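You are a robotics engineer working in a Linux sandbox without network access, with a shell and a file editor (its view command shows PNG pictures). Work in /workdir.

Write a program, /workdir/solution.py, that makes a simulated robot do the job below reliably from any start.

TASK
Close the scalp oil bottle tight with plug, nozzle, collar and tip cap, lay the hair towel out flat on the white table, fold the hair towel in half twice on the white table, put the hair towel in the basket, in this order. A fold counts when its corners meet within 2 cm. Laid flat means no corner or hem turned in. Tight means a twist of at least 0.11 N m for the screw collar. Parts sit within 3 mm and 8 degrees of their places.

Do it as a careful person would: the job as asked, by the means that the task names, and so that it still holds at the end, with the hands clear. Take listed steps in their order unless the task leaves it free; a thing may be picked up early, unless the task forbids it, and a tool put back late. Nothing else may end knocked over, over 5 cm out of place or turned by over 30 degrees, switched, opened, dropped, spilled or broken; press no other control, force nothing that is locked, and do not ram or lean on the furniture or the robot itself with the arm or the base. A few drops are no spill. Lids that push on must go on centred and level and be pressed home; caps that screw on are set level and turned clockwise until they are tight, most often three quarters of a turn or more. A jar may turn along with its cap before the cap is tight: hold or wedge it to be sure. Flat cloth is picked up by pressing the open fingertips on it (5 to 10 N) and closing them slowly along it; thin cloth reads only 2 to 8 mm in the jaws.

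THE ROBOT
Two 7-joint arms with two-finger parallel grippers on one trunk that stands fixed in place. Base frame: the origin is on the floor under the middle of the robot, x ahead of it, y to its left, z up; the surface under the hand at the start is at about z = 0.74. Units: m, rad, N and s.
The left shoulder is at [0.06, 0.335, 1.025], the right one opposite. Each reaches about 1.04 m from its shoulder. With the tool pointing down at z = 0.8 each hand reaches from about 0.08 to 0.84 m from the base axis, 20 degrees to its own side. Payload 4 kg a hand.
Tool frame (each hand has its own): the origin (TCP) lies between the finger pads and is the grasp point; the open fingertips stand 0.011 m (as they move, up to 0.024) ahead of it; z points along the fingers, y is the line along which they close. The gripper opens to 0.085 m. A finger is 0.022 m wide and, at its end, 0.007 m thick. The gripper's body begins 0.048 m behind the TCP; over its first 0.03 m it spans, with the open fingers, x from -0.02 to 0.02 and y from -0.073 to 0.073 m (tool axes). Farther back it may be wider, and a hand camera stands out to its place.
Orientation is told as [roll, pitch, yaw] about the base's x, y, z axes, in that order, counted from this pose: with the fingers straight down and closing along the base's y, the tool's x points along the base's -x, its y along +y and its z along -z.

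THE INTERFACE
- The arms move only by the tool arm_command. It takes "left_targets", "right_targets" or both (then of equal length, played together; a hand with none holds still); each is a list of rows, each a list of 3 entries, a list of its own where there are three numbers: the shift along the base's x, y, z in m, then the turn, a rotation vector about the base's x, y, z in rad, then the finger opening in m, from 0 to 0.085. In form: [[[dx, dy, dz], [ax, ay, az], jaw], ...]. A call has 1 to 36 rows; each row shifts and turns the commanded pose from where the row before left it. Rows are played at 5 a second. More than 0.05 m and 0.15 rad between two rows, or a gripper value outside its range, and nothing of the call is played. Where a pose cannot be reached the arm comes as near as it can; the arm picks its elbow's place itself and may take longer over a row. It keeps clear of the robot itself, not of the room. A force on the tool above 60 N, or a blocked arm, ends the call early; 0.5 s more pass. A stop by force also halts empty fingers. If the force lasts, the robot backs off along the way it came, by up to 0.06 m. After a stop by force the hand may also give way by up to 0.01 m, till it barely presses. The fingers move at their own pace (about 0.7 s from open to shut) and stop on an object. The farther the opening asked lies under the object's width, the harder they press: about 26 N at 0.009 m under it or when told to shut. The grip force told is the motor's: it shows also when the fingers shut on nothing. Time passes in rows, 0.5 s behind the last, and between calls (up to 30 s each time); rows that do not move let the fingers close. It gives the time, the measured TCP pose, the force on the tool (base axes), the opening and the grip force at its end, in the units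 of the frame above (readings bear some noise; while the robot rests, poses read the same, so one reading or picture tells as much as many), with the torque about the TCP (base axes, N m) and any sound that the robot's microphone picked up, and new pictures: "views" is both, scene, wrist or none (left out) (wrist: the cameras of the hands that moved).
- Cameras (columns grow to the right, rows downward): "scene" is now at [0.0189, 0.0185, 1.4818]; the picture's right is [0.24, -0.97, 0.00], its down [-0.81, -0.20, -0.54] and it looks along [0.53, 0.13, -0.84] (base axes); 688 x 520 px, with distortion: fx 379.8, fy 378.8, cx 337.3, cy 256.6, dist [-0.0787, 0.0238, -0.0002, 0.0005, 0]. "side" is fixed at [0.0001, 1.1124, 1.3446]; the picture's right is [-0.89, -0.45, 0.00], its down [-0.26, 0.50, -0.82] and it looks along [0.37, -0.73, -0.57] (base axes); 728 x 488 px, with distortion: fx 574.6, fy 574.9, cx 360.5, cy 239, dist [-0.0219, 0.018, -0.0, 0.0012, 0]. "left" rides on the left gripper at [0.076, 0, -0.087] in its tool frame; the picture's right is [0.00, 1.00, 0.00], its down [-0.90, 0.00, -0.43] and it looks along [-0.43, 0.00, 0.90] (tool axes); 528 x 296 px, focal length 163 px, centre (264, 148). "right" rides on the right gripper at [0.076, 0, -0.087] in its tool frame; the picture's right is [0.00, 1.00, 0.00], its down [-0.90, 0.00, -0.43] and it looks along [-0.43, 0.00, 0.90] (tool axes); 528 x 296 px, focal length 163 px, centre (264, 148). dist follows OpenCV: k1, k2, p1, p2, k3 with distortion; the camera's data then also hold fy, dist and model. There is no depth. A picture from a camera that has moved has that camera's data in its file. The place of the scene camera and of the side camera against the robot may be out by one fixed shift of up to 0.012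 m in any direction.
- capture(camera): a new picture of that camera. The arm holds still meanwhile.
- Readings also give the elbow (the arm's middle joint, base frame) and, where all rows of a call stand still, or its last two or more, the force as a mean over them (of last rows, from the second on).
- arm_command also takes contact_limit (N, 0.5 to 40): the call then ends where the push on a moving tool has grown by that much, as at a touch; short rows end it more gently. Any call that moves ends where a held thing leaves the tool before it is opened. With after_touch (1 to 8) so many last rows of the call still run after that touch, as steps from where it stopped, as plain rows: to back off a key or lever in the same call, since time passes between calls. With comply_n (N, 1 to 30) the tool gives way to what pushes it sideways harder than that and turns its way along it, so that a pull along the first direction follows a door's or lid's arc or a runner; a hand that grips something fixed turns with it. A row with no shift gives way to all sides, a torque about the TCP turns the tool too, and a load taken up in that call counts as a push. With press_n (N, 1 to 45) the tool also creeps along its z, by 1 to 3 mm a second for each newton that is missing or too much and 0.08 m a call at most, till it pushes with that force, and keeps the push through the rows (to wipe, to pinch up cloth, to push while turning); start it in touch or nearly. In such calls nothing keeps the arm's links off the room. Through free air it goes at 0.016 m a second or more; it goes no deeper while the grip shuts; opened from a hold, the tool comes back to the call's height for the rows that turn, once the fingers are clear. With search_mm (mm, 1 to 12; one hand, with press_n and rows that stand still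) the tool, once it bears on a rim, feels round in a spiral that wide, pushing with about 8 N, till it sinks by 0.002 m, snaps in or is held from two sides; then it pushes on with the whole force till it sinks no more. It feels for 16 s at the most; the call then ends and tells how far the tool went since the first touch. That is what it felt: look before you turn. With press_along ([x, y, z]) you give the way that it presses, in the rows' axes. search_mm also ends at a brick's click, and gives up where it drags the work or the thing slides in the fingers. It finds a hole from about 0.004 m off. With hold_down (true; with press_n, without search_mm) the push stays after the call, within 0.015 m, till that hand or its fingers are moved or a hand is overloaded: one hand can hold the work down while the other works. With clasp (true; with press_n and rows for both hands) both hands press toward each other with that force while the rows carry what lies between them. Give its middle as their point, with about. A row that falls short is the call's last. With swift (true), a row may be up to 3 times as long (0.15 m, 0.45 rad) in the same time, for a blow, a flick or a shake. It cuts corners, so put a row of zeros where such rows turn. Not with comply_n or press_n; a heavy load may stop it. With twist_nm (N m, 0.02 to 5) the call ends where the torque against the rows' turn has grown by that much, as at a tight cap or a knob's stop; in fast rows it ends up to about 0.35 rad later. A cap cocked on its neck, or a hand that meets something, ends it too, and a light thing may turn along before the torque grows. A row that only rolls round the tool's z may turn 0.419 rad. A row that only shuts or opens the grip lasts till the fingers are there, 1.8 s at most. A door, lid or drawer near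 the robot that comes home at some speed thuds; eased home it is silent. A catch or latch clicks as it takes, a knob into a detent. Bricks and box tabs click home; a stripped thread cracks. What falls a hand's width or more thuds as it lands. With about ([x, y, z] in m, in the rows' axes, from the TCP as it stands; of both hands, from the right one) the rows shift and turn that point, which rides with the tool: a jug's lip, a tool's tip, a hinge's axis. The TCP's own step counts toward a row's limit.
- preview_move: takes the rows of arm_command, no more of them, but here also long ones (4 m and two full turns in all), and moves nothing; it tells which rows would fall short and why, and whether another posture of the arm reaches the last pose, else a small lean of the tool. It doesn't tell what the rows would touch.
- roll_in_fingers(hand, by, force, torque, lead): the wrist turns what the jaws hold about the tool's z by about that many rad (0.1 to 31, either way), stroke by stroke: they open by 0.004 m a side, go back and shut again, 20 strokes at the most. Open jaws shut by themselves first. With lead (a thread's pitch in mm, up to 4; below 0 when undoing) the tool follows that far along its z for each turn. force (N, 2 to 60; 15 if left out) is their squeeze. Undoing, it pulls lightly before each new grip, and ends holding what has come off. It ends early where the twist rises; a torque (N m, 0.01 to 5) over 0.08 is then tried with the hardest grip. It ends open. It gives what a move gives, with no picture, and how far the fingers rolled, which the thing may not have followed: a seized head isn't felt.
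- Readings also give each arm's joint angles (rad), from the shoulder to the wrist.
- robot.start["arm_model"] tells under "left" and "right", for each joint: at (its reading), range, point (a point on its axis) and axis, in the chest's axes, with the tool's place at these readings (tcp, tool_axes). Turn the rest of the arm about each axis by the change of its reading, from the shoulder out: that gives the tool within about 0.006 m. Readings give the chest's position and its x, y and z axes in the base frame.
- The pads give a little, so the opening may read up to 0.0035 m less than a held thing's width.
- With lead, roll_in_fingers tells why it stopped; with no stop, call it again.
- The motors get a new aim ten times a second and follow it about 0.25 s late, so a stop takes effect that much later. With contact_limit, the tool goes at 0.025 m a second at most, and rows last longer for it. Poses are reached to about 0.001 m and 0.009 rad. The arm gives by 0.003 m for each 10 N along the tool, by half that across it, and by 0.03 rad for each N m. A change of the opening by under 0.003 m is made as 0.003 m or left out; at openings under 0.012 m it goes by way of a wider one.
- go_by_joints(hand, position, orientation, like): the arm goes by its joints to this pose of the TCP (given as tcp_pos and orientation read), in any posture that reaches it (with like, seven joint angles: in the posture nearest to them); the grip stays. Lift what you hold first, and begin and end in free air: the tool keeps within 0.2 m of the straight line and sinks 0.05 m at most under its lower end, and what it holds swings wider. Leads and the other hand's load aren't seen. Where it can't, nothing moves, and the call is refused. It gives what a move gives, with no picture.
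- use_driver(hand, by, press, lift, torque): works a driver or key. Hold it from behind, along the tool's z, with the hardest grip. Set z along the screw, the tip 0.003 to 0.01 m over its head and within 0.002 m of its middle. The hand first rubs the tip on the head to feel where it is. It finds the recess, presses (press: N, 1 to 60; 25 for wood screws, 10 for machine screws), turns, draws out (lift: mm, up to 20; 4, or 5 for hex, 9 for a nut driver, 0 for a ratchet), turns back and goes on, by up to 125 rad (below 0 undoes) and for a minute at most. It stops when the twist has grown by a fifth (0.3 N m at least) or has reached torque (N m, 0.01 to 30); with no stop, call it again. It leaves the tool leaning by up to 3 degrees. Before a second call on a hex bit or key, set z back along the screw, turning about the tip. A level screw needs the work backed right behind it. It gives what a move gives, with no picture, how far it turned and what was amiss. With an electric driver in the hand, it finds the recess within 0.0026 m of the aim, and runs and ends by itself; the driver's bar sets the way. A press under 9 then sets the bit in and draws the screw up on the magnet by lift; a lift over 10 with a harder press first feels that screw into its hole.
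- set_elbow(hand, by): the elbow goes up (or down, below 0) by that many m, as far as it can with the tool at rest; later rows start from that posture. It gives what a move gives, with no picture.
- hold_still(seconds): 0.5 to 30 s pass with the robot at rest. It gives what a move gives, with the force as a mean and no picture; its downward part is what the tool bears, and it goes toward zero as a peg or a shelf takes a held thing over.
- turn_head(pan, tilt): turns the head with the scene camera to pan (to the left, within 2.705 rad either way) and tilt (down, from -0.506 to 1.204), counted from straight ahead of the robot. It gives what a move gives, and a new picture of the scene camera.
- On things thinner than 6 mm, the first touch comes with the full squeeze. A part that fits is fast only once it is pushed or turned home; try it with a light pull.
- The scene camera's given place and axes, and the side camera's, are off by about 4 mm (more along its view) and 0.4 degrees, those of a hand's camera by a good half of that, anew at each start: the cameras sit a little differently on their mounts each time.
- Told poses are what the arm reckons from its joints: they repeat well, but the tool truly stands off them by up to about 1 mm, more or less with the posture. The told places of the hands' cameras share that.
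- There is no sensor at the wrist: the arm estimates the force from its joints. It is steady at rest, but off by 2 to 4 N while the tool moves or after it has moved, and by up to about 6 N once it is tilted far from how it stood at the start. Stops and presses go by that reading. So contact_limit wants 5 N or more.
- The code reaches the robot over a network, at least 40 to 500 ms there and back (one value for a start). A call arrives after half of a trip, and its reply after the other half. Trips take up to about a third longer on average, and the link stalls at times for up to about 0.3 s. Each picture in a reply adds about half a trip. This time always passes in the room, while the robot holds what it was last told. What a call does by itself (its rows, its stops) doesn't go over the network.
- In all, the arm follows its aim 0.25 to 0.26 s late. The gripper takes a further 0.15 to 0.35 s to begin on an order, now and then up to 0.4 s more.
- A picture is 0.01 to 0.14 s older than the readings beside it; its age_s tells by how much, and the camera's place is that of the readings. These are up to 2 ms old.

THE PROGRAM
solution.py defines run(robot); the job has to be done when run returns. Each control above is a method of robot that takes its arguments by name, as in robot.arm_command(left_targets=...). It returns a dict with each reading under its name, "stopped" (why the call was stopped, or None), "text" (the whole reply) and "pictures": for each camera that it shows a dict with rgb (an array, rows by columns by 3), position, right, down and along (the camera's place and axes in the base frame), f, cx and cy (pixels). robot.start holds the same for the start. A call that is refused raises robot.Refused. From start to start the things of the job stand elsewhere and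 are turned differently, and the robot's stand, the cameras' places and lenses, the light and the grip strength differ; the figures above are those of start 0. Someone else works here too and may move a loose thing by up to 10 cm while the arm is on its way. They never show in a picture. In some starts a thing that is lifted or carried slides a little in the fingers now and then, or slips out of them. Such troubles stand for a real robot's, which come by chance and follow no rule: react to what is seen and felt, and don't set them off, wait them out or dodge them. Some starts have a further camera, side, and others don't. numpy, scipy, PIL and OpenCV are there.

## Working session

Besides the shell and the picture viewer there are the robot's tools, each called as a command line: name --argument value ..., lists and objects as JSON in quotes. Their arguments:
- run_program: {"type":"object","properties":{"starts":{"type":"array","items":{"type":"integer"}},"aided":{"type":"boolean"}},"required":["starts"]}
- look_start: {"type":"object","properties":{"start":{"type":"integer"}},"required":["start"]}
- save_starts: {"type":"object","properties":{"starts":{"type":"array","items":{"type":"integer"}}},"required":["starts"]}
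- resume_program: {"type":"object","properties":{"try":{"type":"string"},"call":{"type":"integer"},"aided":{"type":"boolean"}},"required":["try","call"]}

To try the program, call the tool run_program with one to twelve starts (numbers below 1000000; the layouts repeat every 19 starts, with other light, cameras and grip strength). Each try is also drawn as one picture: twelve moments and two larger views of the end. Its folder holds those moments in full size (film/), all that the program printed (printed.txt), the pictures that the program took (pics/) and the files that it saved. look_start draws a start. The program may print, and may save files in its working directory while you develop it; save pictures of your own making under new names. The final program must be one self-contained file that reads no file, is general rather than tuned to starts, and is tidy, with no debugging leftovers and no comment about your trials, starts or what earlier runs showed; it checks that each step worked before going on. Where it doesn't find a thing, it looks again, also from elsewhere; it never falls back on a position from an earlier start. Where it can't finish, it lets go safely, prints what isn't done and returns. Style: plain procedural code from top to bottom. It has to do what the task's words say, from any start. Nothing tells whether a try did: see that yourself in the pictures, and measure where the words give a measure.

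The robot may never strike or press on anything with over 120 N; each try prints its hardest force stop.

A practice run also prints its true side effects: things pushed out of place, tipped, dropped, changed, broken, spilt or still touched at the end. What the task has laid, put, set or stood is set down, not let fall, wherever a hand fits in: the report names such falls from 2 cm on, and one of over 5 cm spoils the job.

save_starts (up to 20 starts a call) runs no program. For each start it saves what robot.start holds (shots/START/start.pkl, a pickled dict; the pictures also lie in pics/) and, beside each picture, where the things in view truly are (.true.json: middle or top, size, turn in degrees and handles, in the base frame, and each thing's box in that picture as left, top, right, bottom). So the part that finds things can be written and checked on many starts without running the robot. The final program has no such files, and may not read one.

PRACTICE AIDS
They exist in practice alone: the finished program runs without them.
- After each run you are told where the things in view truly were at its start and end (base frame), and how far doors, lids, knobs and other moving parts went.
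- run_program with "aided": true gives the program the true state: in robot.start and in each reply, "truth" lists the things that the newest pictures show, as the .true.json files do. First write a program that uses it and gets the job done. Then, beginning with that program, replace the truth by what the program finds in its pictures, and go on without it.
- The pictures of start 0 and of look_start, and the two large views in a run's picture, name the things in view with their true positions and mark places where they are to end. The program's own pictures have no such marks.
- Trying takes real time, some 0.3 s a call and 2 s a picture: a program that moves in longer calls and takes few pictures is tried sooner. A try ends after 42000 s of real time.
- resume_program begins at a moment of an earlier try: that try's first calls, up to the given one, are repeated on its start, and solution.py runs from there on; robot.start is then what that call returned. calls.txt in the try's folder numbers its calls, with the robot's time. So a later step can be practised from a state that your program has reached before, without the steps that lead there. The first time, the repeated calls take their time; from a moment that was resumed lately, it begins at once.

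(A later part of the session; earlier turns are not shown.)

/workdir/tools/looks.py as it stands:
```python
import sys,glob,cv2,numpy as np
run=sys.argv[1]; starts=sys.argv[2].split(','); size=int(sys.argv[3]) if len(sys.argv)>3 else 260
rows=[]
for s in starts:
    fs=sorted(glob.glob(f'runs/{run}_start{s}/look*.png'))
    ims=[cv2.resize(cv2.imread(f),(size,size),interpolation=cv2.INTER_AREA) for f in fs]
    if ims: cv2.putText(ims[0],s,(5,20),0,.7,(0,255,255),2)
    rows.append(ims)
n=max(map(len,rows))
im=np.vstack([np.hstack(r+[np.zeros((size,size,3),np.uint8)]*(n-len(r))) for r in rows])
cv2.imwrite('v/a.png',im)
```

run_program --starts '[0,1,2,3,4,5,6,7,10,14,15,17]' --aided true

```text
start 0: the program ran to its end; ended at 271 s after 82 calls; force stops 0; side effects: none; picture: runs/035_start0/film.png
truly, at the start (base frame, m): scalp oil bottle middle [0.564, 0.478, 0.794], turned -93.0 degrees; nozzle middle [0.492, 0.452, 0.763], turned -93.0 degrees; drip plug middle [0.496, 0.51, 0.753], turned -93.0 degrees; screw collar middle [0.431, 0.457, 0.753], turned -93.0 degrees; tip cap middle [0.436, 0.513, 0.752], turned -93.0 degrees; hair towel middle [0.529, 0.164, 0.766], its own corners [[0.596, 0.236, 0.743], [0.527, 0.178, 0.743], [0.398, 0.239, 0.743], [0.573, 0.116, 0.783]], 20% lying open; white table top [0.665, 0.172, 0.74], turned 90.0 degrees; towel basket top [0.495, -0.188, 0.744], turned -90.0 degrees; small yellow tray middle [0.504, 0.481, 0.745], turned -93.0 degrees; yellow t-shirt middle [0.722, 0.433, 0.772], its own corners (two of the hem, then the upper outer ends) [[0.801, 0.437, 0.741], [0.729, 0.429, 0.741], [0.673, 0.531, 0.741], [0.777, 0.356, 0.741]], the middle of its top edge [0.638, 0.456, 0.745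], 21% lying open; basket middle [0.495, -0.188, 0.762], turned -90.0 degrees
truly, at the end (base frame, m): scalp oil bottle middle [0.564, 0.478, 0.794], turned -93.0 degrees; nozzle middle [0.492, 0.452, 0.763], turned -93.0 degrees; drip plug middle [0.496, 0.51, 0.753], turned -93.0 degrees; screw collar middle [0.431, 0.457, 0.753], turned -93.0 degrees; tip cap middle [0.436, 0.513, 0.752], turned -93.0 degrees; hair towel middle [0.49, -0.194, 0.756], its own corners [[0.376, -0.119, 0.758], [0.389, -0.115, 0.751], [0.38, -0.13, 0.747], [0.381, -0.14, 0.764]], 27% lying open; white table top [0.665, 0.172, 0.74], turned 90.0 degrees; towel basket top [0.495, -0.188, 0.744], turned -90.0 degrees; basket middle [0.495, -0.188, 0.762], turned -90.0 degrees; small yellow tray middle [0.504, 0.481, 0.745], turned -93.0 degrees; mini blender base middle [0.739, -0.103, 0.782], turned -90.0 degrees; yellow t-shirt middle [0.722, 0.433, 0.772], its own corners (two of the hem, then the upper outer ends) [[0.801, 0.437, 0.741], [0.729, 0.429, 0.741], [0.673, 0.531, 0.741], [0.777, 0.356, 0.741]], the middle of its top edge [0.638, 0.456, 0.745], 21% lying open; brush cushion middle [0.583, -0.547, 0.746], turned -5.0 degrees

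start 1: the program ran to its end; ended at 317 s after 81 calls; force stops 0; side effects: none; picture: runs/035_start1/film.png
truly, at the start (base frame, m): scalp oil bottle middle [0.496, 0.366, 0.794], turned -94.0 degrees; nozzle middle [0.424, 0.341, 0.763], turned -94.0 degrees; drip plug middle [0.428, 0.399, 0.753], turned -94.0 degrees; screw collar middle [0.362, 0.348, 0.753], turned -94.0 degrees; tip cap middle [0.368, 0.403, 0.752], turned -94.0 degrees; hair towel middle [0.529, 0.064, 0.766], its own corners [[0.596, 0.136, 0.743], [0.527, 0.078, 0.743], [0.398, 0.139, 0.743], [0.573, 0.016, 0.783]], 20% lying open; white table top [0.665, 0.072, 0.74], turned 90.0 degrees; towel basket top [0.495, -0.288, 0.744], turned -90.0 degrees; small yellow tray middle [0.436, 0.371, 0.745], turned -94.0 degrees; basket middle [0.495, -0.288, 0.762], turned -90.0 degrees
truly, at the end (base frame, m): scalp oil bottle middle [0.496, 0.366, 0.794], turned -94.0 degrees; nozzle middle [0.424, 0.341, 0.763], turned -94.0 degrees; drip plug middle [0.428, 0.399, 0.753], turned -94.0 degrees; screw collar middle [0.362, 0.348, 0.753], turned -94.0 degrees; tip cap middle [0.368, 0.403, 0.752], turned -94.0 degrees; hair towel middle [0.488, -0.291, 0.757], its own corners [[0.371, -0.22, 0.754], [0.389, -0.213, 0.752], [0.397, -0.219, 0.747], [0.391, -0.237, 0.765]], 26% lying open; white table top [0.665, 0.072, 0.74], turned 90.0 degrees; towel basket top [0.495, -0.288, 0.744], turned -90.0 degrees; basket middle [0.495, -0.288, 0.762], turned -90.0 degrees; small yellow tray middle [0.436, 0.371, 0.745], turned -94.0 degrees; mini blender base middle [0.739, -0.203, 0.782], turned -90.0 degrees; yellow t-shirt middle [0.722, 0.332, 0.771], its own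 corners (two of the hem, then the upper outer ends) [[0.801, 0.337, 0.741], [0.729, 0.329, 0.741], [0.673, 0.431, 0.741], [0.777, 0.256, 0.741]], the middle of its top edge [0.638, 0.356, 0.745], 20% lying open; brush cushion middle [0.583, -0.647, 0.746], turned -5.0 degrees

start 2: the program ran to its end; ended at 279 s after 80 calls; force stops 0; side effects: none; picture: runs/035_start2/film.png
truly, at the start (base frame, m): scalp oil bottle middle [0.469, 0.514, 0.794], turned -94.0 degrees; nozzle middle [0.397, 0.489, 0.763], turned -94.0 degrees; drip plug middle [0.401, 0.547, 0.753], turned -94.0 degrees; screw collar middle [0.336, 0.495, 0.753], turned -94.0 degrees; tip cap middle [0.341, 0.551, 0.752], turned -94.0 degrees; hair towel middle [0.479, 0.214, 0.766], its own corners [[0.546, 0.286, 0.743], [0.477, 0.228, 0.743], [0.348, 0.289, 0.743], [0.523, 0.166, 0.783]], 20% lying open; white table top [0.615, 0.222, 0.74], turned 90.0 degrees; towel basket top [0.445, -0.138, 0.744], turned -90.0 degrees; basket middle [0.445, -0.138, 0.762], turned -90.0 degrees; small yellow tray middle [0.409, 0.518, 0.745], turned -94.0 degrees
truly, at the end (base frame, m): scalp oil bottle middle [0.469, 0.514, 0.794], turned -94.0 degrees; nozzle middle [0.397, 0.489, 0.763], turned -94.0 degrees; drip plug middle [0.401, 0.547, 0.753], turned -94.0 degrees; screw collar middle [0.336, 0.495, 0.753], turned -94.0 degrees; tip cap middle [0.341, 0.551, 0.752], turned -94.0 degrees; hair towel middle [0.45, -0.145, 0.757], its own corners [[0.34, -0.068, 0.758], [0.349, -0.078, 0.753], [0.352, -0.083, 0.747], [0.343, -0.078, 0.764]], 28% lying open; white table top [0.615, 0.222, 0.74], turned 90.0 degrees; towel basket top [0.445, -0.138, 0.744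], turned -90.0 degrees; basket middle [0.445, -0.138, 0.762], turned -90.0 degrees; small yellow tray middle [0.409, 0.518, 0.745], turned -94.0 degrees; yellow t-shirt middle [0.672, 0.483, 0.772], its own corners (two of the hem, then the upper outer ends) [[0.751, 0.487, 0.741], [0.679, 0.479, 0.741], [0.623, 0.581, 0.741], [0.727, 0.406, 0.741]], the middle of its top edge [0.588, 0.506, 0.745], 21% lying open; mini blender base middle [0.689, -0.053, 0.782], turned -90.0 degrees; brush cushion middle [0.533, -0.497, 0.746], turned -5.0 degrees

start 3: the program ran to its end; ended at 306 s after 91 calls; force stops 0; side effects: none; picture: runs/035_start3/film.png
truly, at the start (base frame, m): scalp oil bottle middle [0.544, 0.415, 0.794], turned -101.0 degrees; nozzle middle [0.47, 0.398, 0.763], turned -101.0 degrees; drip plug middle [0.48, 0.455, 0.753], turned -101.0 degrees; screw collar middle [0.409, 0.412, 0.753], turned -101.0 degrees; tip cap middle [0.421, 0.466, 0.752], turned -101.0 degrees; hair towel middle [0.529, 0.114, 0.766], its own corners [[0.596, 0.186, 0.743], [0.527, 0.128, 0.743], [0.398, 0.189, 0.743], [0.573, 0.066, 0.783]], 20% lying open; white table top [0.665, 0.122, 0.74], turned 90.0 degrees; towel basket top [0.495, -0.238, 0.744], turned -90.0 degrees; small yellow tray middle [0.485, 0.426, 0.745], turned -101.0 degrees; yellow t-shirt middle [0.722, 0.383, 0.772], its own corners (two of the hem, then the upper outer ends) [[0.801, 0.388, 0.741], [0.729, 0.379, 0.741], [0.673, 0.481, 0.741], [0.777, 0.306, 0.741]], the middle of its top edge [0.638, 0.406, 0.745], 21% lying open; basket middle [0.495, -0.238, 0.762], turned -90.0 degrees
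truly, at the end (base frame, m): scalp oil bottle middle [0.544, 0.415, 0.794], turned -101.0 degrees; nozzle middle [0.47, 0.398, 0.763], turned -101.0 degrees; drip plug middle [0.48, 0.455, 0.753], turned -101.0 degrees; screw collar middle [0.409, 0.412, 0.753], turned -101.0 degrees; tip cap middle [0.421, 0.466, 0.752], turned -101.0 degrees; hair towel middle [0.496, -0.246, 0.758], its own corners [[0.383, -0.169, 0.754], [0.386, -0.174, 0.749], [0.412, -0.198, 0.747], [0.387, -0.171, 0.763]], 28% lying open; white table top [0.665, 0.122, 0.74], turned 90.0 degrees; towel basket top [0.495, -0.238, 0.744], turned -90.0 degrees; basket middle [0.495, -0.238, 0.762], turned -90.0 degrees; small yellow tray middle [0.485, 0.426, 0.745], turned -101.0 degrees; mini blender base middle [0.739, -0.153, 0.782], turned -90.0 degrees; yellow t-shirt middle [0.722, 0.383, 0.772], its own corners (two of the hem, then the upper outer ends) [[0.801, 0.388, 0.741], [0.729, 0.379, 0.741], [0.673, 0.481, 0.741], [0.777, 0.306, 0.741]], the middle of its top edge [0.638, 0.406, 0.745], 21% lying open; brush cushion middle [0.584, -0.597, 0.746], turned -5.0 degrees

start 4: the program ran to its end; ended at 291 s after 80 calls; force stops 0; side effects: none; picture: runs/035_start4/film.png
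truly, at the start (base frame, m): scalp oil bottle middle [0.519, 0.526, 0.794], turned -94.0 degrees; nozzle middle [0.446, 0.501, 0.763], turned -94.0 degrees; drip plug middle [0.451, 0.559, 0.753], turned -94.0 degrees; screw collar middle [0.385, 0.508, 0.753], turned -94.0 degrees; tip cap middle [0.391, 0.564, 0.752], turned -94.0 degrees; hair towel middle [0.529, 0.214, 0.766], its own corners [[0.596, 0.286, 0.743], [0.527, 0.228, 0.743], [0.398, 0.289, 0.743], [0.573, 0.166, 0.783]], 20% lying open; white table top [0.665, 0.222, 0.74], turned 90.0 degrees; towel basket top [0.495, -0.138, 0.744], turned -90.0 degrees; basket middle [0.495, -0.138, 0.762], turned -90.0 degrees; small yellow tray middle [0.459, 0.53, 0.745], turned -94.0 degrees; yellow t-shirt middle [0.722, 0.483, 0.772], its own corners (two of the hem, then the upper outer ends) [[0.801, 0.487, 0.741], [0.729, 0.479, 0.741], [0.673, 0.581, 0.741], [0.777, 0.406, 0.741]], the middle of its top edge [0.638, 0.506, 0.745], 21% lying open
truly, at the end (base frame, m): scalp oil bottle middle [0.519, 0.526, 0.794], turned -94.0 degrees; nozzle middle [0.446, 0.501, 0.763], turned -94.0 degrees; drip plug middle [0.451, 0.559, 0.753], turned -94.0 degrees; screw collar middle [0.385, 0.508, 0.753], turned -94.0 degrees; tip cap middle [0.391, 0.564, 0.752], turned -94.0 degrees; hair towel middle [0.49, -0.146, 0.758], its own corners [[0.377, -0.069, 0.752], [0.381, -0.079, 0.747], [0.398, -0.097, 0.747], [0.379, -0.088, 0.761]], 27% lying open; white table top [0.665, 0.222, 0.74], turned 90.0 degrees; towel basket top [0.495, -0.138, 0.744], turned -90.0 degrees; basket middle [0.495, -0.138, 0.762], turned -90.0 degrees; small yellow tray middle [0.459, 0.53, 0.745], turned -94.0 degrees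; mini blender base middle [0.739, -0.053, 0.782], turned -90.0 degrees; yellow t-shirt middle [0.722, 0.483, 0.772], its own corners (two of the hem, then the upper outer ends) [[0.801, 0.487, 0.741], [0.729, 0.479, 0.741], [0.673, 0.581, 0.741], [0.777, 0.406, 0.741]], the middle of its top edge [0.638, 0.506, 0.745], 21% lying open; brush cushion middle [0.583, -0.497, 0.746], turned -5.0 degrees

start 5: the program ran to its end; ended at 277 s after 80 calls; force stops 0; side effects: none; picture: runs/035_start5/film.png
truly, at the start (base frame, m): scalp oil bottle middle [0.56, 0.626, 0.794], turned -64.0 degrees; nozzle middle [0.51, 0.569, 0.763], turned -64.0 degrees; drip plug middle [0.485, 0.621, 0.753], turned -64.0 degrees; screw collar middle [0.453, 0.544, 0.753], turned -64.0 degrees; tip cap middle [0.431, 0.595, 0.752], turned -64.0 degrees; hair towel middle [0.579, 0.264, 0.766], its own corners [[0.646, 0.336, 0.743], [0.577, 0.278, 0.743], [0.448, 0.339, 0.743], [0.623, 0.216, 0.783]], 20% lying open; white table top [0.715, 0.272, 0.74], turned 90.0 degrees; towel basket top [0.545, -0.088, 0.744], turned -90.0 degrees; small yellow tray middle [0.506, 0.6, 0.745], turned -64.0 degrees; basket middle [0.545, -0.088, 0.762], turned -90.0 degrees; yellow t-shirt middle [0.772, 0.533, 0.772], its own corners (two of the hem, then the upper outer ends) [[0.851, 0.538, 0.741], [0.779, 0.529, 0.741], [0.723, 0.631, 0.741], [0.827, 0.456, 0.741]], the middle of its top edge [0.688, 0.556, 0.745], 21% lying open
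truly, at the end (base frame, m): scalp oil bottle middle [0.56, 0.626, 0.794], turned -64.0 degrees; nozzle middle [0.51, 0.569, 0.763], turned -64.0 degrees; drip plug middle [0.485, 0.621, 0.753], turned -64.0 degrees; screw collar middle [0.453, 0.544, 0.753], turned -64.0 degrees; tip cap middle [0.431, 0.595, 0.752], turned -64.0 degrees; hair towel middle [0.541, -0.088, 0.757], its own corners [[0.434, -0.013, 0.758], [0.44, -0.01, 0.749], [0.45, -0.025, 0.747], [0.436, -0.028, 0.771]], 27% lying open; white table top [0.715, 0.272, 0.74], turned 90.0 degrees; towel basket top [0.545, -0.088, 0.744], turned -90.0 degrees; basket middle [0.545, -0.088, 0.762], turned -90.0 degrees; small yellow tray middle [0.506, 0.6, 0.745], turned -64.0 degrees; mini blender base middle [0.789, -0.003, 0.782], turned -90.0 degrees; yellow t-shirt middle [0.772, 0.533, 0.772], its own corners (two of the hem, then the upper outer ends) [[0.851, 0.538, 0.741], [0.779, 0.529, 0.741], [0.723, 0.631, 0.741], [0.827, 0.456, 0.741]], the middle of its top edge [0.688, 0.556, 0.745], 21% lying open; brush cushion middle [0.634, -0.447, 0.746], turned -5.0 degrees

start 6: the program ran to its end; ended at 269 s after 80 calls; force stops 0; side effects: none; picture: runs/035_start6/film.png
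truly, at the start (base frame, m): scalp oil bottle middle [0.557, 0.481, 0.794], turned -91.0 degrees; nozzle middle [0.487, 0.452, 0.763], turned -91.0 degrees; drip plug middle [0.488, 0.51, 0.753], turned -91.0 degrees; screw collar middle [0.425, 0.455, 0.753], turned -91.0 degrees; tip cap middle [0.428, 0.511, 0.752], turned -91.0 degrees; hair towel middle [0.529, 0.164, 0.766], its own corners [[0.596, 0.236, 0.743], [0.527, 0.178, 0.743], [0.398, 0.239, 0.743], [0.573, 0.116, 0.783]], 20% lying open; white table top [0.665, 0.172, 0.74], turned 90.0 degrees; towel basket top [0.495, -0.188, 0.744], turned -90.0 degrees; basket middle [0.495, -0.188, 0.762], turned -90.0 degrees; small yellow tray middle [0.497, 0.482, 0.745], turned -91.0 degrees
truly, at the end (base frame, m): scalp oil bottle middle [0.557, 0.481, 0.794], turned -91.0 degrees; nozzle middle [0.487, 0.452, 0.763], turned -91.0 degrees; drip plug middle [0.488, 0.51, 0.753], turned -91.0 degrees; screw collar middle [0.425, 0.455, 0.753], turned -91.0 degrees; tip cap middle [0.428, 0.511, 0.752], turned -91.0 degrees; hair towel middle [0.499, -0.183, 0.758], its own corners [[0.384, -0.116, 0.753], [0.428, -0.101, 0.747], [0.39, -0.117, 0.747], [0.386, -0.114, 0.758]], 26% lying open; white table top [0.665, 0.172, 0.74], turned 90.0 degrees; towel basket top [0.495, -0.188, 0.744], turned -90.0 degrees; basket middle [0.495, -0.188, 0.762], turned -90.0 degrees; small yellow tray middle [0.497, 0.482, 0.745], turned -91.0 degrees; mini blender base middle [0.739, -0.103, 0.782], turned -90.0 degrees; yellow t-shirt middle [0.722, 0.433, 0.772], its own corners (two of the hem, then the upper outer ends) [[0.801, 0.438, 0.741], [0.729, 0.429, 0.741], [0.673, 0.531, 0.741], [0.777, 0.356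, 0.741]], the middle of its top edge [0.638, 0.456, 0.745], 21% lying open; brush cushion middle [0.584, -0.547, 0.746], turned -5.0 degrees

start 7: the program ran to its end; ended at 269 s after 80 calls; force stops 0; side effects: none; picture: runs/035_start7/film.png
truly, at the start (base frame, m): scalp oil bottle middle [0.492, 0.481, 0.794], turned -86.0 degrees; nozzle middle [0.424, 0.446, 0.763], turned -86.0 degrees; drip plug middle [0.42, 0.503, 0.753], turned -86.0 degrees; screw collar middle [0.362, 0.443, 0.753], turned -86.0 degrees; tip cap middle [0.36, 0.499, 0.752], turned -86.0 degrees; hair towel middle [0.479, 0.164, 0.766], its own corners [[0.546, 0.236, 0.743], [0.477, 0.178, 0.743], [0.348, 0.239, 0.743], [0.523, 0.116, 0.783]], 20% lying open; white table top [0.615, 0.172, 0.74], turned 90.0 degrees; towel basket top [0.445, -0.188, 0.744], turned -90.0 degrees; small yellow tray middle [0.432, 0.476, 0.745], turned -86.0 degrees; yellow t-shirt middle [0.672, 0.433, 0.772], its own corners (two of the hem, then the upper outer ends) [[0.751, 0.437, 0.741], [0.679, 0.429, 0.741], [0.623, 0.531, 0.741], [0.727, 0.356, 0.741]], the middle of its top edge [0.588, 0.456, 0.745], 21% lying open; basket middle [0.445, -0.188, 0.762], turned -90.0 degrees
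truly, at the end (base frame, m): scalp oil bottle middle [0.492, 0.481, 0.794], turned -86.0 degrees; nozzle middle [0.424, 0.446, 0.763], turned -86.0 degrees; drip plug middle [0.42, 0.503, 0.753], turned -86.0 degrees; screw collar middle [0.362, 0.443, 0.753], turned -86.0 degrees; tip cap middle [0.36, 0.499, 0.752], turned -86.0 degrees; hair towel middle [0.441, -0.182, 0.758], its own corners [[0.324, -0.124, 0.759], [0.332, -0.117, 0.752], [0.336, -0.128, 0.747], [0.333, -0.129, 0.765]], 27% lying open; white table top [0.615, 0.172, 0.74], turned 90.0 degrees; towel basket top [0.445, -0.188, 0.744], turned -90.0 degrees; basket middle [0.445, -0.188, 0.762], turned -90.0 degrees; small yellow tray middle [0.432, 0.476, 0.745], turned -86.0 degrees; yellow t-shirt middle [0.672, 0.433, 0.772], its own corners (two of the hem, then the upper outer ends) [[0.751, 0.437, 0.741], [0.679, 0.429, 0.741], [0.623, 0.531, 0.741], [0.727, 0.356, 0.741]], the middle of its top edge [0.588, 0.456, 0.745], 21% lying open; mini blender base middle [0.689, -0.103, 0.782], turned -90.0 degrees; brush cushion middle [0.533, -0.547, 0.746], turned -5.0 degrees

start 10: the program ran to its end; ended at 268 s after 80 calls; force stops 0; side effects: none; picture: runs/035_start10/film.png
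truly, at the start (base frame, m): scalp oil bottle middle [0.5, 0.528, 0.794], turned -98.0 degrees; nozzle middle [0.427, 0.508, 0.763], turned -98.0 degrees; drip plug middle [0.435, 0.565, 0.753], turned -98.0 degrees; screw collar middle [0.366, 0.518, 0.753], turned -98.0 degrees; tip cap middle [0.375, 0.574, 0.752], turned -98.0 degrees; hair towel middle [0.529, 0.214, 0.766], its own corners [[0.596, 0.286, 0.743], [0.527, 0.228, 0.743], [0.398, 0.289, 0.743], [0.573, 0.166, 0.783]], 20% lying open; white table top [0.665, 0.222, 0.74], turned 90.0 degrees; towel basket top [0.495, -0.138, 0.744], turned -90.0 degrees; basket middle [0.495, -0.138, 0.762], turned -90.0 degrees
truly, at the end (base frame, m): scalp oil bottle middle [0.5, 0.528, 0.794], turned -98.0 degrees; nozzle middle [0.427, 0.508, 0.763], turned -98.0 degrees; drip plug middle [0.435, 0.565, 0.753], turned -98.0 degrees; screw collar middle [0.366, 0.518, 0.753], turned -98.0 degrees; tip cap middle [0.375, 0.574, 0.752], turned -98.0 degrees; hair towel middle [0.493, -0.146, 0.758], its own corners [[0.384, -0.068, 0.758], [0.389, -0.072, 0.752], [0.391, -0.082, 0.747], [0.387, -0.086, 0.764]], 27% lying open; white table top [0.665, 0.222, 0.74], turned 90.0 degrees; towel basket top [0.495, -0.138, 0.744], turned -90.0 degrees; basket middle [0.495, -0.138, 0.762], turned -90.0 degrees; small yellow tray middle [0.441, 0.536, 0.745], turned -98.0 degrees; mini blender base middle [0.739, -0.053, 0.782], turned -90.0 degrees; yellow t-shirt middle [0.722, 0.483, 0.772], its own corners (two of the hem, then the upper outer ends) [[0.801, 0.487, 0.741], [0.729, 0.479, 0.741], [0.673, 0.581, 0.741], [0.777, 0.406, 0.741]], the middle of its top edge [0.638, 0.506, 0.745], 21% lying open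; brush cushion middle [0.583, -0.497, 0.746], turned -5.0 degrees

start 14: the program ran to its end; ended at 320 s after 91 calls; force stops 0; side effects: none; picture: runs/035_start14/film.png
truly, at the start (base frame, m): scalp oil bottle middle [0.64, 0.533, 0.794], turned -86.0 degrees; nozzle middle [0.572, 0.497, 0.763], turned -86.0 degrees; drip plug middle [0.568, 0.555, 0.753], turned -86.0 degrees; screw collar middle [0.51, 0.495, 0.753], turned -86.0 degrees; tip cap middle [0.508, 0.551, 0.752], turned -86.0 degrees; hair towel middle [0.629, 0.214, 0.766], its own corners [[0.696, 0.286, 0.743], [0.627, 0.228, 0.743], [0.498, 0.289, 0.743], [0.673, 0.166, 0.783]], 20% lying open; white table top [0.765, 0.222, 0.74], turned 90.0 degrees; towel basket top [0.595, -0.138, 0.744], turned -90.0 degrees; small yellow tray middle [0.58, 0.528, 0.745], turned -86.0 degrees; basket middle [0.595, -0.138, 0.762], turned -90.0 degrees
truly, at the end (base frame, m): scalp oil bottle middle [0.64, 0.533, 0.794], turned -86.0 degrees; nozzle middle [0.572, 0.497, 0.763], turned -86.0 degrees; drip plug middle [0.568, 0.555, 0.753], turned -86.0 degrees; screw collar middle [0.51, 0.495, 0.753], turned -86.0 degrees; tip cap middle [0.508, 0.551, 0.752], turned -86.0 degrees; hair towel middle [0.592, -0.14, 0.756], its own corners [[0.482, -0.065, 0.759], [0.489, -0.063, 0.751], [0.483, -0.077, 0.747], [0.483, -0.085, 0.764]], 26% lying open; white table top [0.765, 0.222, 0.74], turned 90.0 degrees; towel basket top [0.595, -0.138, 0.744], turned -90.0 degrees; basket middle [0.595, -0.138, 0.762], turned -90.0 degrees; small yellow tray middle [0.58, 0.528, 0.745], turned -86.0 degrees; mini blender base middle [0.839, -0.053, 0.782], turned -90.0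 degrees; yellow t-shirt middle [0.822, 0.483, 0.772], its own corners (two of the hem, then the upper outer ends) [[0.901, 0.487, 0.741], [0.829, 0.479, 0.741], [0.773, 0.581, 0.741], [0.877, 0.406, 0.741]], the middle of its top edge [0.738, 0.506, 0.745], 21% lying open; brush cushion middle [0.683, -0.497, 0.746], turned -5.0 degrees

start 15: the program ran to its end; ended at 397 s after 120 calls; force stops 0; side effects: none; picture: runs/035_start15/film.png
truly, at the start (base frame, m): scalp oil bottle middle [0.548, 0.555, 0.794], turned -101.0 degrees; nozzle middle [0.474, 0.54, 0.763], turned -101.0 degrees; drip plug middle [0.485, 0.597, 0.753], turned -101.0 degrees; screw collar middle [0.413, 0.554, 0.753], turned -101.0 degrees; tip cap middle [0.427, 0.609, 0.752], turned -101.0 degrees; hair towel middle [0.529, 0.264, 0.766], its own corners [[0.596, 0.336, 0.743], [0.527, 0.278, 0.743], [0.398, 0.339, 0.743], [0.573, 0.216, 0.783]], 20% lying open; towel basket top [0.495, -0.088, 0.744], turned -90.0 degrees; small yellow tray middle [0.49, 0.567, 0.745], turned -101.0 degrees; basket middle [0.495, -0.088, 0.762], turned -90.0 degrees
truly, at the end (base frame, m): scalp oil bottle middle [0.548, 0.555, 0.794], turned -101.0 degrees; nozzle middle [0.474, 0.54, 0.763], turned -101.0 degrees; drip plug middle [0.485, 0.597, 0.753], turned -101.0 degrees; screw collar middle [0.413, 0.554, 0.753], turned -101.0 degrees; tip cap middle [0.427, 0.609, 0.752], turned -101.0 degrees; hair towel middle [0.492, -0.091, 0.758], its own corners [[0.381, -0.016, 0.759], [0.39, -0.021, 0.753], [0.391, -0.03, 0.747], [0.385, -0.026, 0.765]], 27% lying open; white table top [0.665, 0.272, 0.74], turned 90.0 degrees; towel basket top [0.495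, -0.088, 0.744], turned -90.0 degrees; basket middle [0.495, -0.088, 0.762], turned -90.0 degrees; small yellow tray middle [0.49, 0.567, 0.745], turned -101.0 degrees; mini blender base middle [0.739, -0.003, 0.782], turned -90.0 degrees; yellow t-shirt middle [0.722, 0.533, 0.772], its own corners (two of the hem, then the upper outer ends) [[0.801, 0.537, 0.741], [0.729, 0.529, 0.741], [0.673, 0.631, 0.741], [0.777, 0.456, 0.741]], the middle of its top edge [0.638, 0.556, 0.745], 21% lying open; brush cushion middle [0.583, -0.447, 0.746], turned -5.0 degrees

start 17: the program ran to its end; ended at 272 s after 80 calls; force stops 0; side effects: none; picture: runs/035_start17/film.png
truly, at the start (base frame, m): scalp oil bottle middle [0.614, 0.529, 0.794], turned -92.0 degrees; nozzle middle [0.543, 0.501, 0.763], turned -92.0 degrees; drip plug middle [0.544, 0.559, 0.753], turned -92.0 degrees; screw collar middle [0.481, 0.505, 0.753], turned -92.0 degrees; tip cap middle [0.484, 0.561, 0.752], turned -92.0 degrees; hair towel middle [0.629, 0.214, 0.766], its own corners [[0.696, 0.286, 0.743], [0.627, 0.228, 0.743], [0.498, 0.289, 0.743], [0.673, 0.166, 0.783]], 20% lying open; white table top [0.765, 0.222, 0.74], turned 90.0 degrees; towel basket top [0.595, -0.138, 0.744], turned -90.0 degrees; small yellow tray middle [0.554, 0.531, 0.745], turned -92.0 degrees; basket middle [0.595, -0.138, 0.762], turned -90.0 degrees; yellow t-shirt middle [0.822, 0.483, 0.772], its own corners (two of the hem, then the upper outer ends) [[0.901, 0.487, 0.741], [0.829, 0.479, 0.741], [0.773, 0.581, 0.741], [0.877, 0.406, 0.741]], the middle of its top edge [0.738, 0.506, 0.745], 21% lying open
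truly, at the end (base frame, m): scalp oil bottle middle [0.614, 0.529, 0.794], turned -92.0 degrees; nozzle middle [0.543, 0.501, 0.763], turned -92.0 degrees; drip plug middle [0.544, 0.559, 0.753], turned -92.0 degrees; screw collar middle [0.481, 0.505, 0.753], turned -92.0 degrees; tip cap middle [0.484, 0.561, 0.752], turned -92.0 degrees; hair towel middle [0.595, -0.142, 0.758], its own corners [[0.488, -0.063, 0.76], [0.496, -0.063, 0.751], [0.495, -0.075, 0.747], [0.497, -0.07, 0.766]], 26% lying open; white table top [0.765, 0.222, 0.74], turned 90.0 degrees; towel basket top [0.595, -0.138, 0.744], turned -90.0 degrees; basket middle [0.595, -0.138, 0.762], turned -90.0 degrees; small yellow tray middle [0.554, 0.531, 0.745], turned -92.0 degrees; mini blender base middle [0.839, -0.053, 0.782], turned -90.0 degrees; yellow t-shirt middle [0.822, 0.483, 0.772], its own corners (two of the hem, then the upper outer ends) [[0.901, 0.487, 0.741], [0.829, 0.479, 0.741], [0.773, 0.581, 0.741], [0.877, 0.406, 0.741]], the middle of its top edge [0.738, 0.506, 0.745], 21% lying open; brush cushion middle [0.683, -0.497, 0.746], turned -5.0 degrees
```

```bash
cd /workdir; python3 tools/folds.py 035; grep -l "leant\|stops so far\|kept clear" runs/035_start*/log.txt
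```

```text
0 0.008 0.014 0.046 False T D N? L FLAT@166
       F1 R[3,11] L[-3,6] | D2 x[-3,-17,-4] y[6,7,-10] =21 | ND x[9,-4,1] y[15,11,-10] =26
1 0.012 0.014 0.05 True T D N? L FLAT@193
       F1 R[3,15] L[-1,13] | D2 x[-2,-15,2] y[12,5,-8] =21 | ND x[-8,-26,-6] y[6,-1,-18] =26
2 0.008 0.021 0.056 True T D N? L FLAT@173
       F1 R[-1,9] L[-1,2] | D2 x[-2,-14,-5] y[3,16,4] =21 | ND x[-3,-12,-9] y[5,15,5] =19
3 0.012 0.021 0.06 False T D N? L N FLAT@202
       F1 R[17,-18] L[0,8] | D2 x[-1,17,-2] y[10,15,19] =22 | ND x[-26,-25,-29] y[24,27,29] =41
4 0.008 0.014 0.046 True T D N? L FLAT@178
       F1 R[9,10] L[-2,4] | D2 x[-2,-9,-1] y[4,15,-3] =19 | ND x[-17,-21,-19] y[18,28,9] =35
5 0.012 0.014 0.05 True T D N? L FLAT@166
       F1 R[1,16] L[-2,10] | D2 x[-2,-8,5] y[10,10,-3] =18 | ND x[-10,-16,-14] y[15,12,-3] =20
6 0.008 0.021 0.056 False T D N? L FLAT@166
       F1 R[10,-25] L[49,8] | D2 x[46,14,0] y[12,4,-3] =48 | ND x[38,-4,-6] y[16,3,1] =46
7 0.012 0.021 0.06 True T D N? L FLAT@169
       F1 R[1,13] L[0,11] | D2 x[-1,-15,0] y[11,5,-2] =16 | ND x[-4,-12,-3] y[11,4,-1] =12
10 0.008 0.014 0.046 True T D N? L FLAT@161
       F1 R[5,10] L[-3,8] | D2 x[-3,-12,-1] y[9,16,0] =20 | ND x[-2,-7,-4] y[10,14,-4] =18
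14 0.012 0.014 0.05 False T D N? L N FLAT@213
       F1 R[4,16] L[-3,7] | D2 x[-3,-10,-3] y[8,7,-12] =20 | ND x[6,-1,0] y[14,12,-8] =22
15 0.008 0.021 0.056 True T D N? D N L T miss N FLAT@291
       F1 R[-4,12] L[-1,9] | D2 x[-1,-10,2] y[9,17,10] =19 | ND x[-1,-10,-6] y[9,14,4] =17
17 0.012 0.021 0.06 True T D N? L FLAT@169
       F1 R[1,13] L[2,12] | D2 x[2,-13,4] y[12,12,11] =17 | ND x[1,-7,2] y[12,12,5] =13
```

```bash
cd /workdir
python3 tools/looks.py 035 3,6,15,14 190; for s in 3 6; do echo == $s; awk '/^FLAT/{f=1} /^FOLD1/{f=0} f' runs/035_start$s/log.txt | grep -v "quad" | sed 's/ box .*//; s/ r [0-9]* / /; s/array//g; s/, /,/g' | cut -c1-170 | grep -v "^carry"; done
```

```text
== 3
FLAT 202.3
   closer left [331.4 221.3] [-2.9  6. ]
   closer right [328.1 -74. ] [-2.5  2.5]
pinched t 212.5 l [0.342,0.193,0.767,-1.583,-0.0,-0.01] F [-0.2,-0.7,6.7] w 0.0059 17.0
pinched t 212.5 r [0.341,-0.046,0.767,-1.588,0.002,-0.007] F [1.6,-1.5,8.1] w 0.0049 24.5
   hang 220.8 [[279,-63,1181],[276,222,1196],[310,233,761],[266,-58,760]] 0.08
   carried 230.7 [[546,-62,891],[544,222,908],[364,237,743],[355,-58,747]] 0.56
   targets [([360.5,235. ]),([350.5,-60.5])]
AIM [0.3855 0.0992] -0.085
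   carried 236.3 [[371,-44,762],[392,238,778],[361,237,743],[354,-58,746]] 0.51
   look 7 242.6 [[337,-40,743],[361,245,757],[361,237,743],[354,-58,745]] 0.52
== 6
FLAT 166.1
   closer left [331. 286.] [-0.  4.]
   closer right [331.7 -10.5] [-1. -0.]
pinched t 176.3 l [0.344,0.258,0.768,-1.562,0.005,-0.009] F [0.9,0.0,7.7] w 0.0035 39.0
pinched t 176.3 r [0.344,0.018,0.767,-1.569,0.004,-0.005] F [1.6,1.3,8.0] w 0.0039 38.8
   hang 183.6 [[277,-11,1178],[279,274,1181],[281,264,745],[272,-24,758]] 0.04
   carried 193.0 [[546,-10,892],[547,273,893],[324,259,743],[349,-35,748]] 0.6
   targets [([365. ,264.5]),([343. ,-35.5])]
AIM [0.384  0.1225] -0.125
   carried 197.8 [[365,-18,762],[400,264,762],[324,259,743],[345,-34,748]] 0.51
   look 6 204.6 [[335,-9,746],[374,269,745],[325,261,743],[345,-34,748]] 0.51
```

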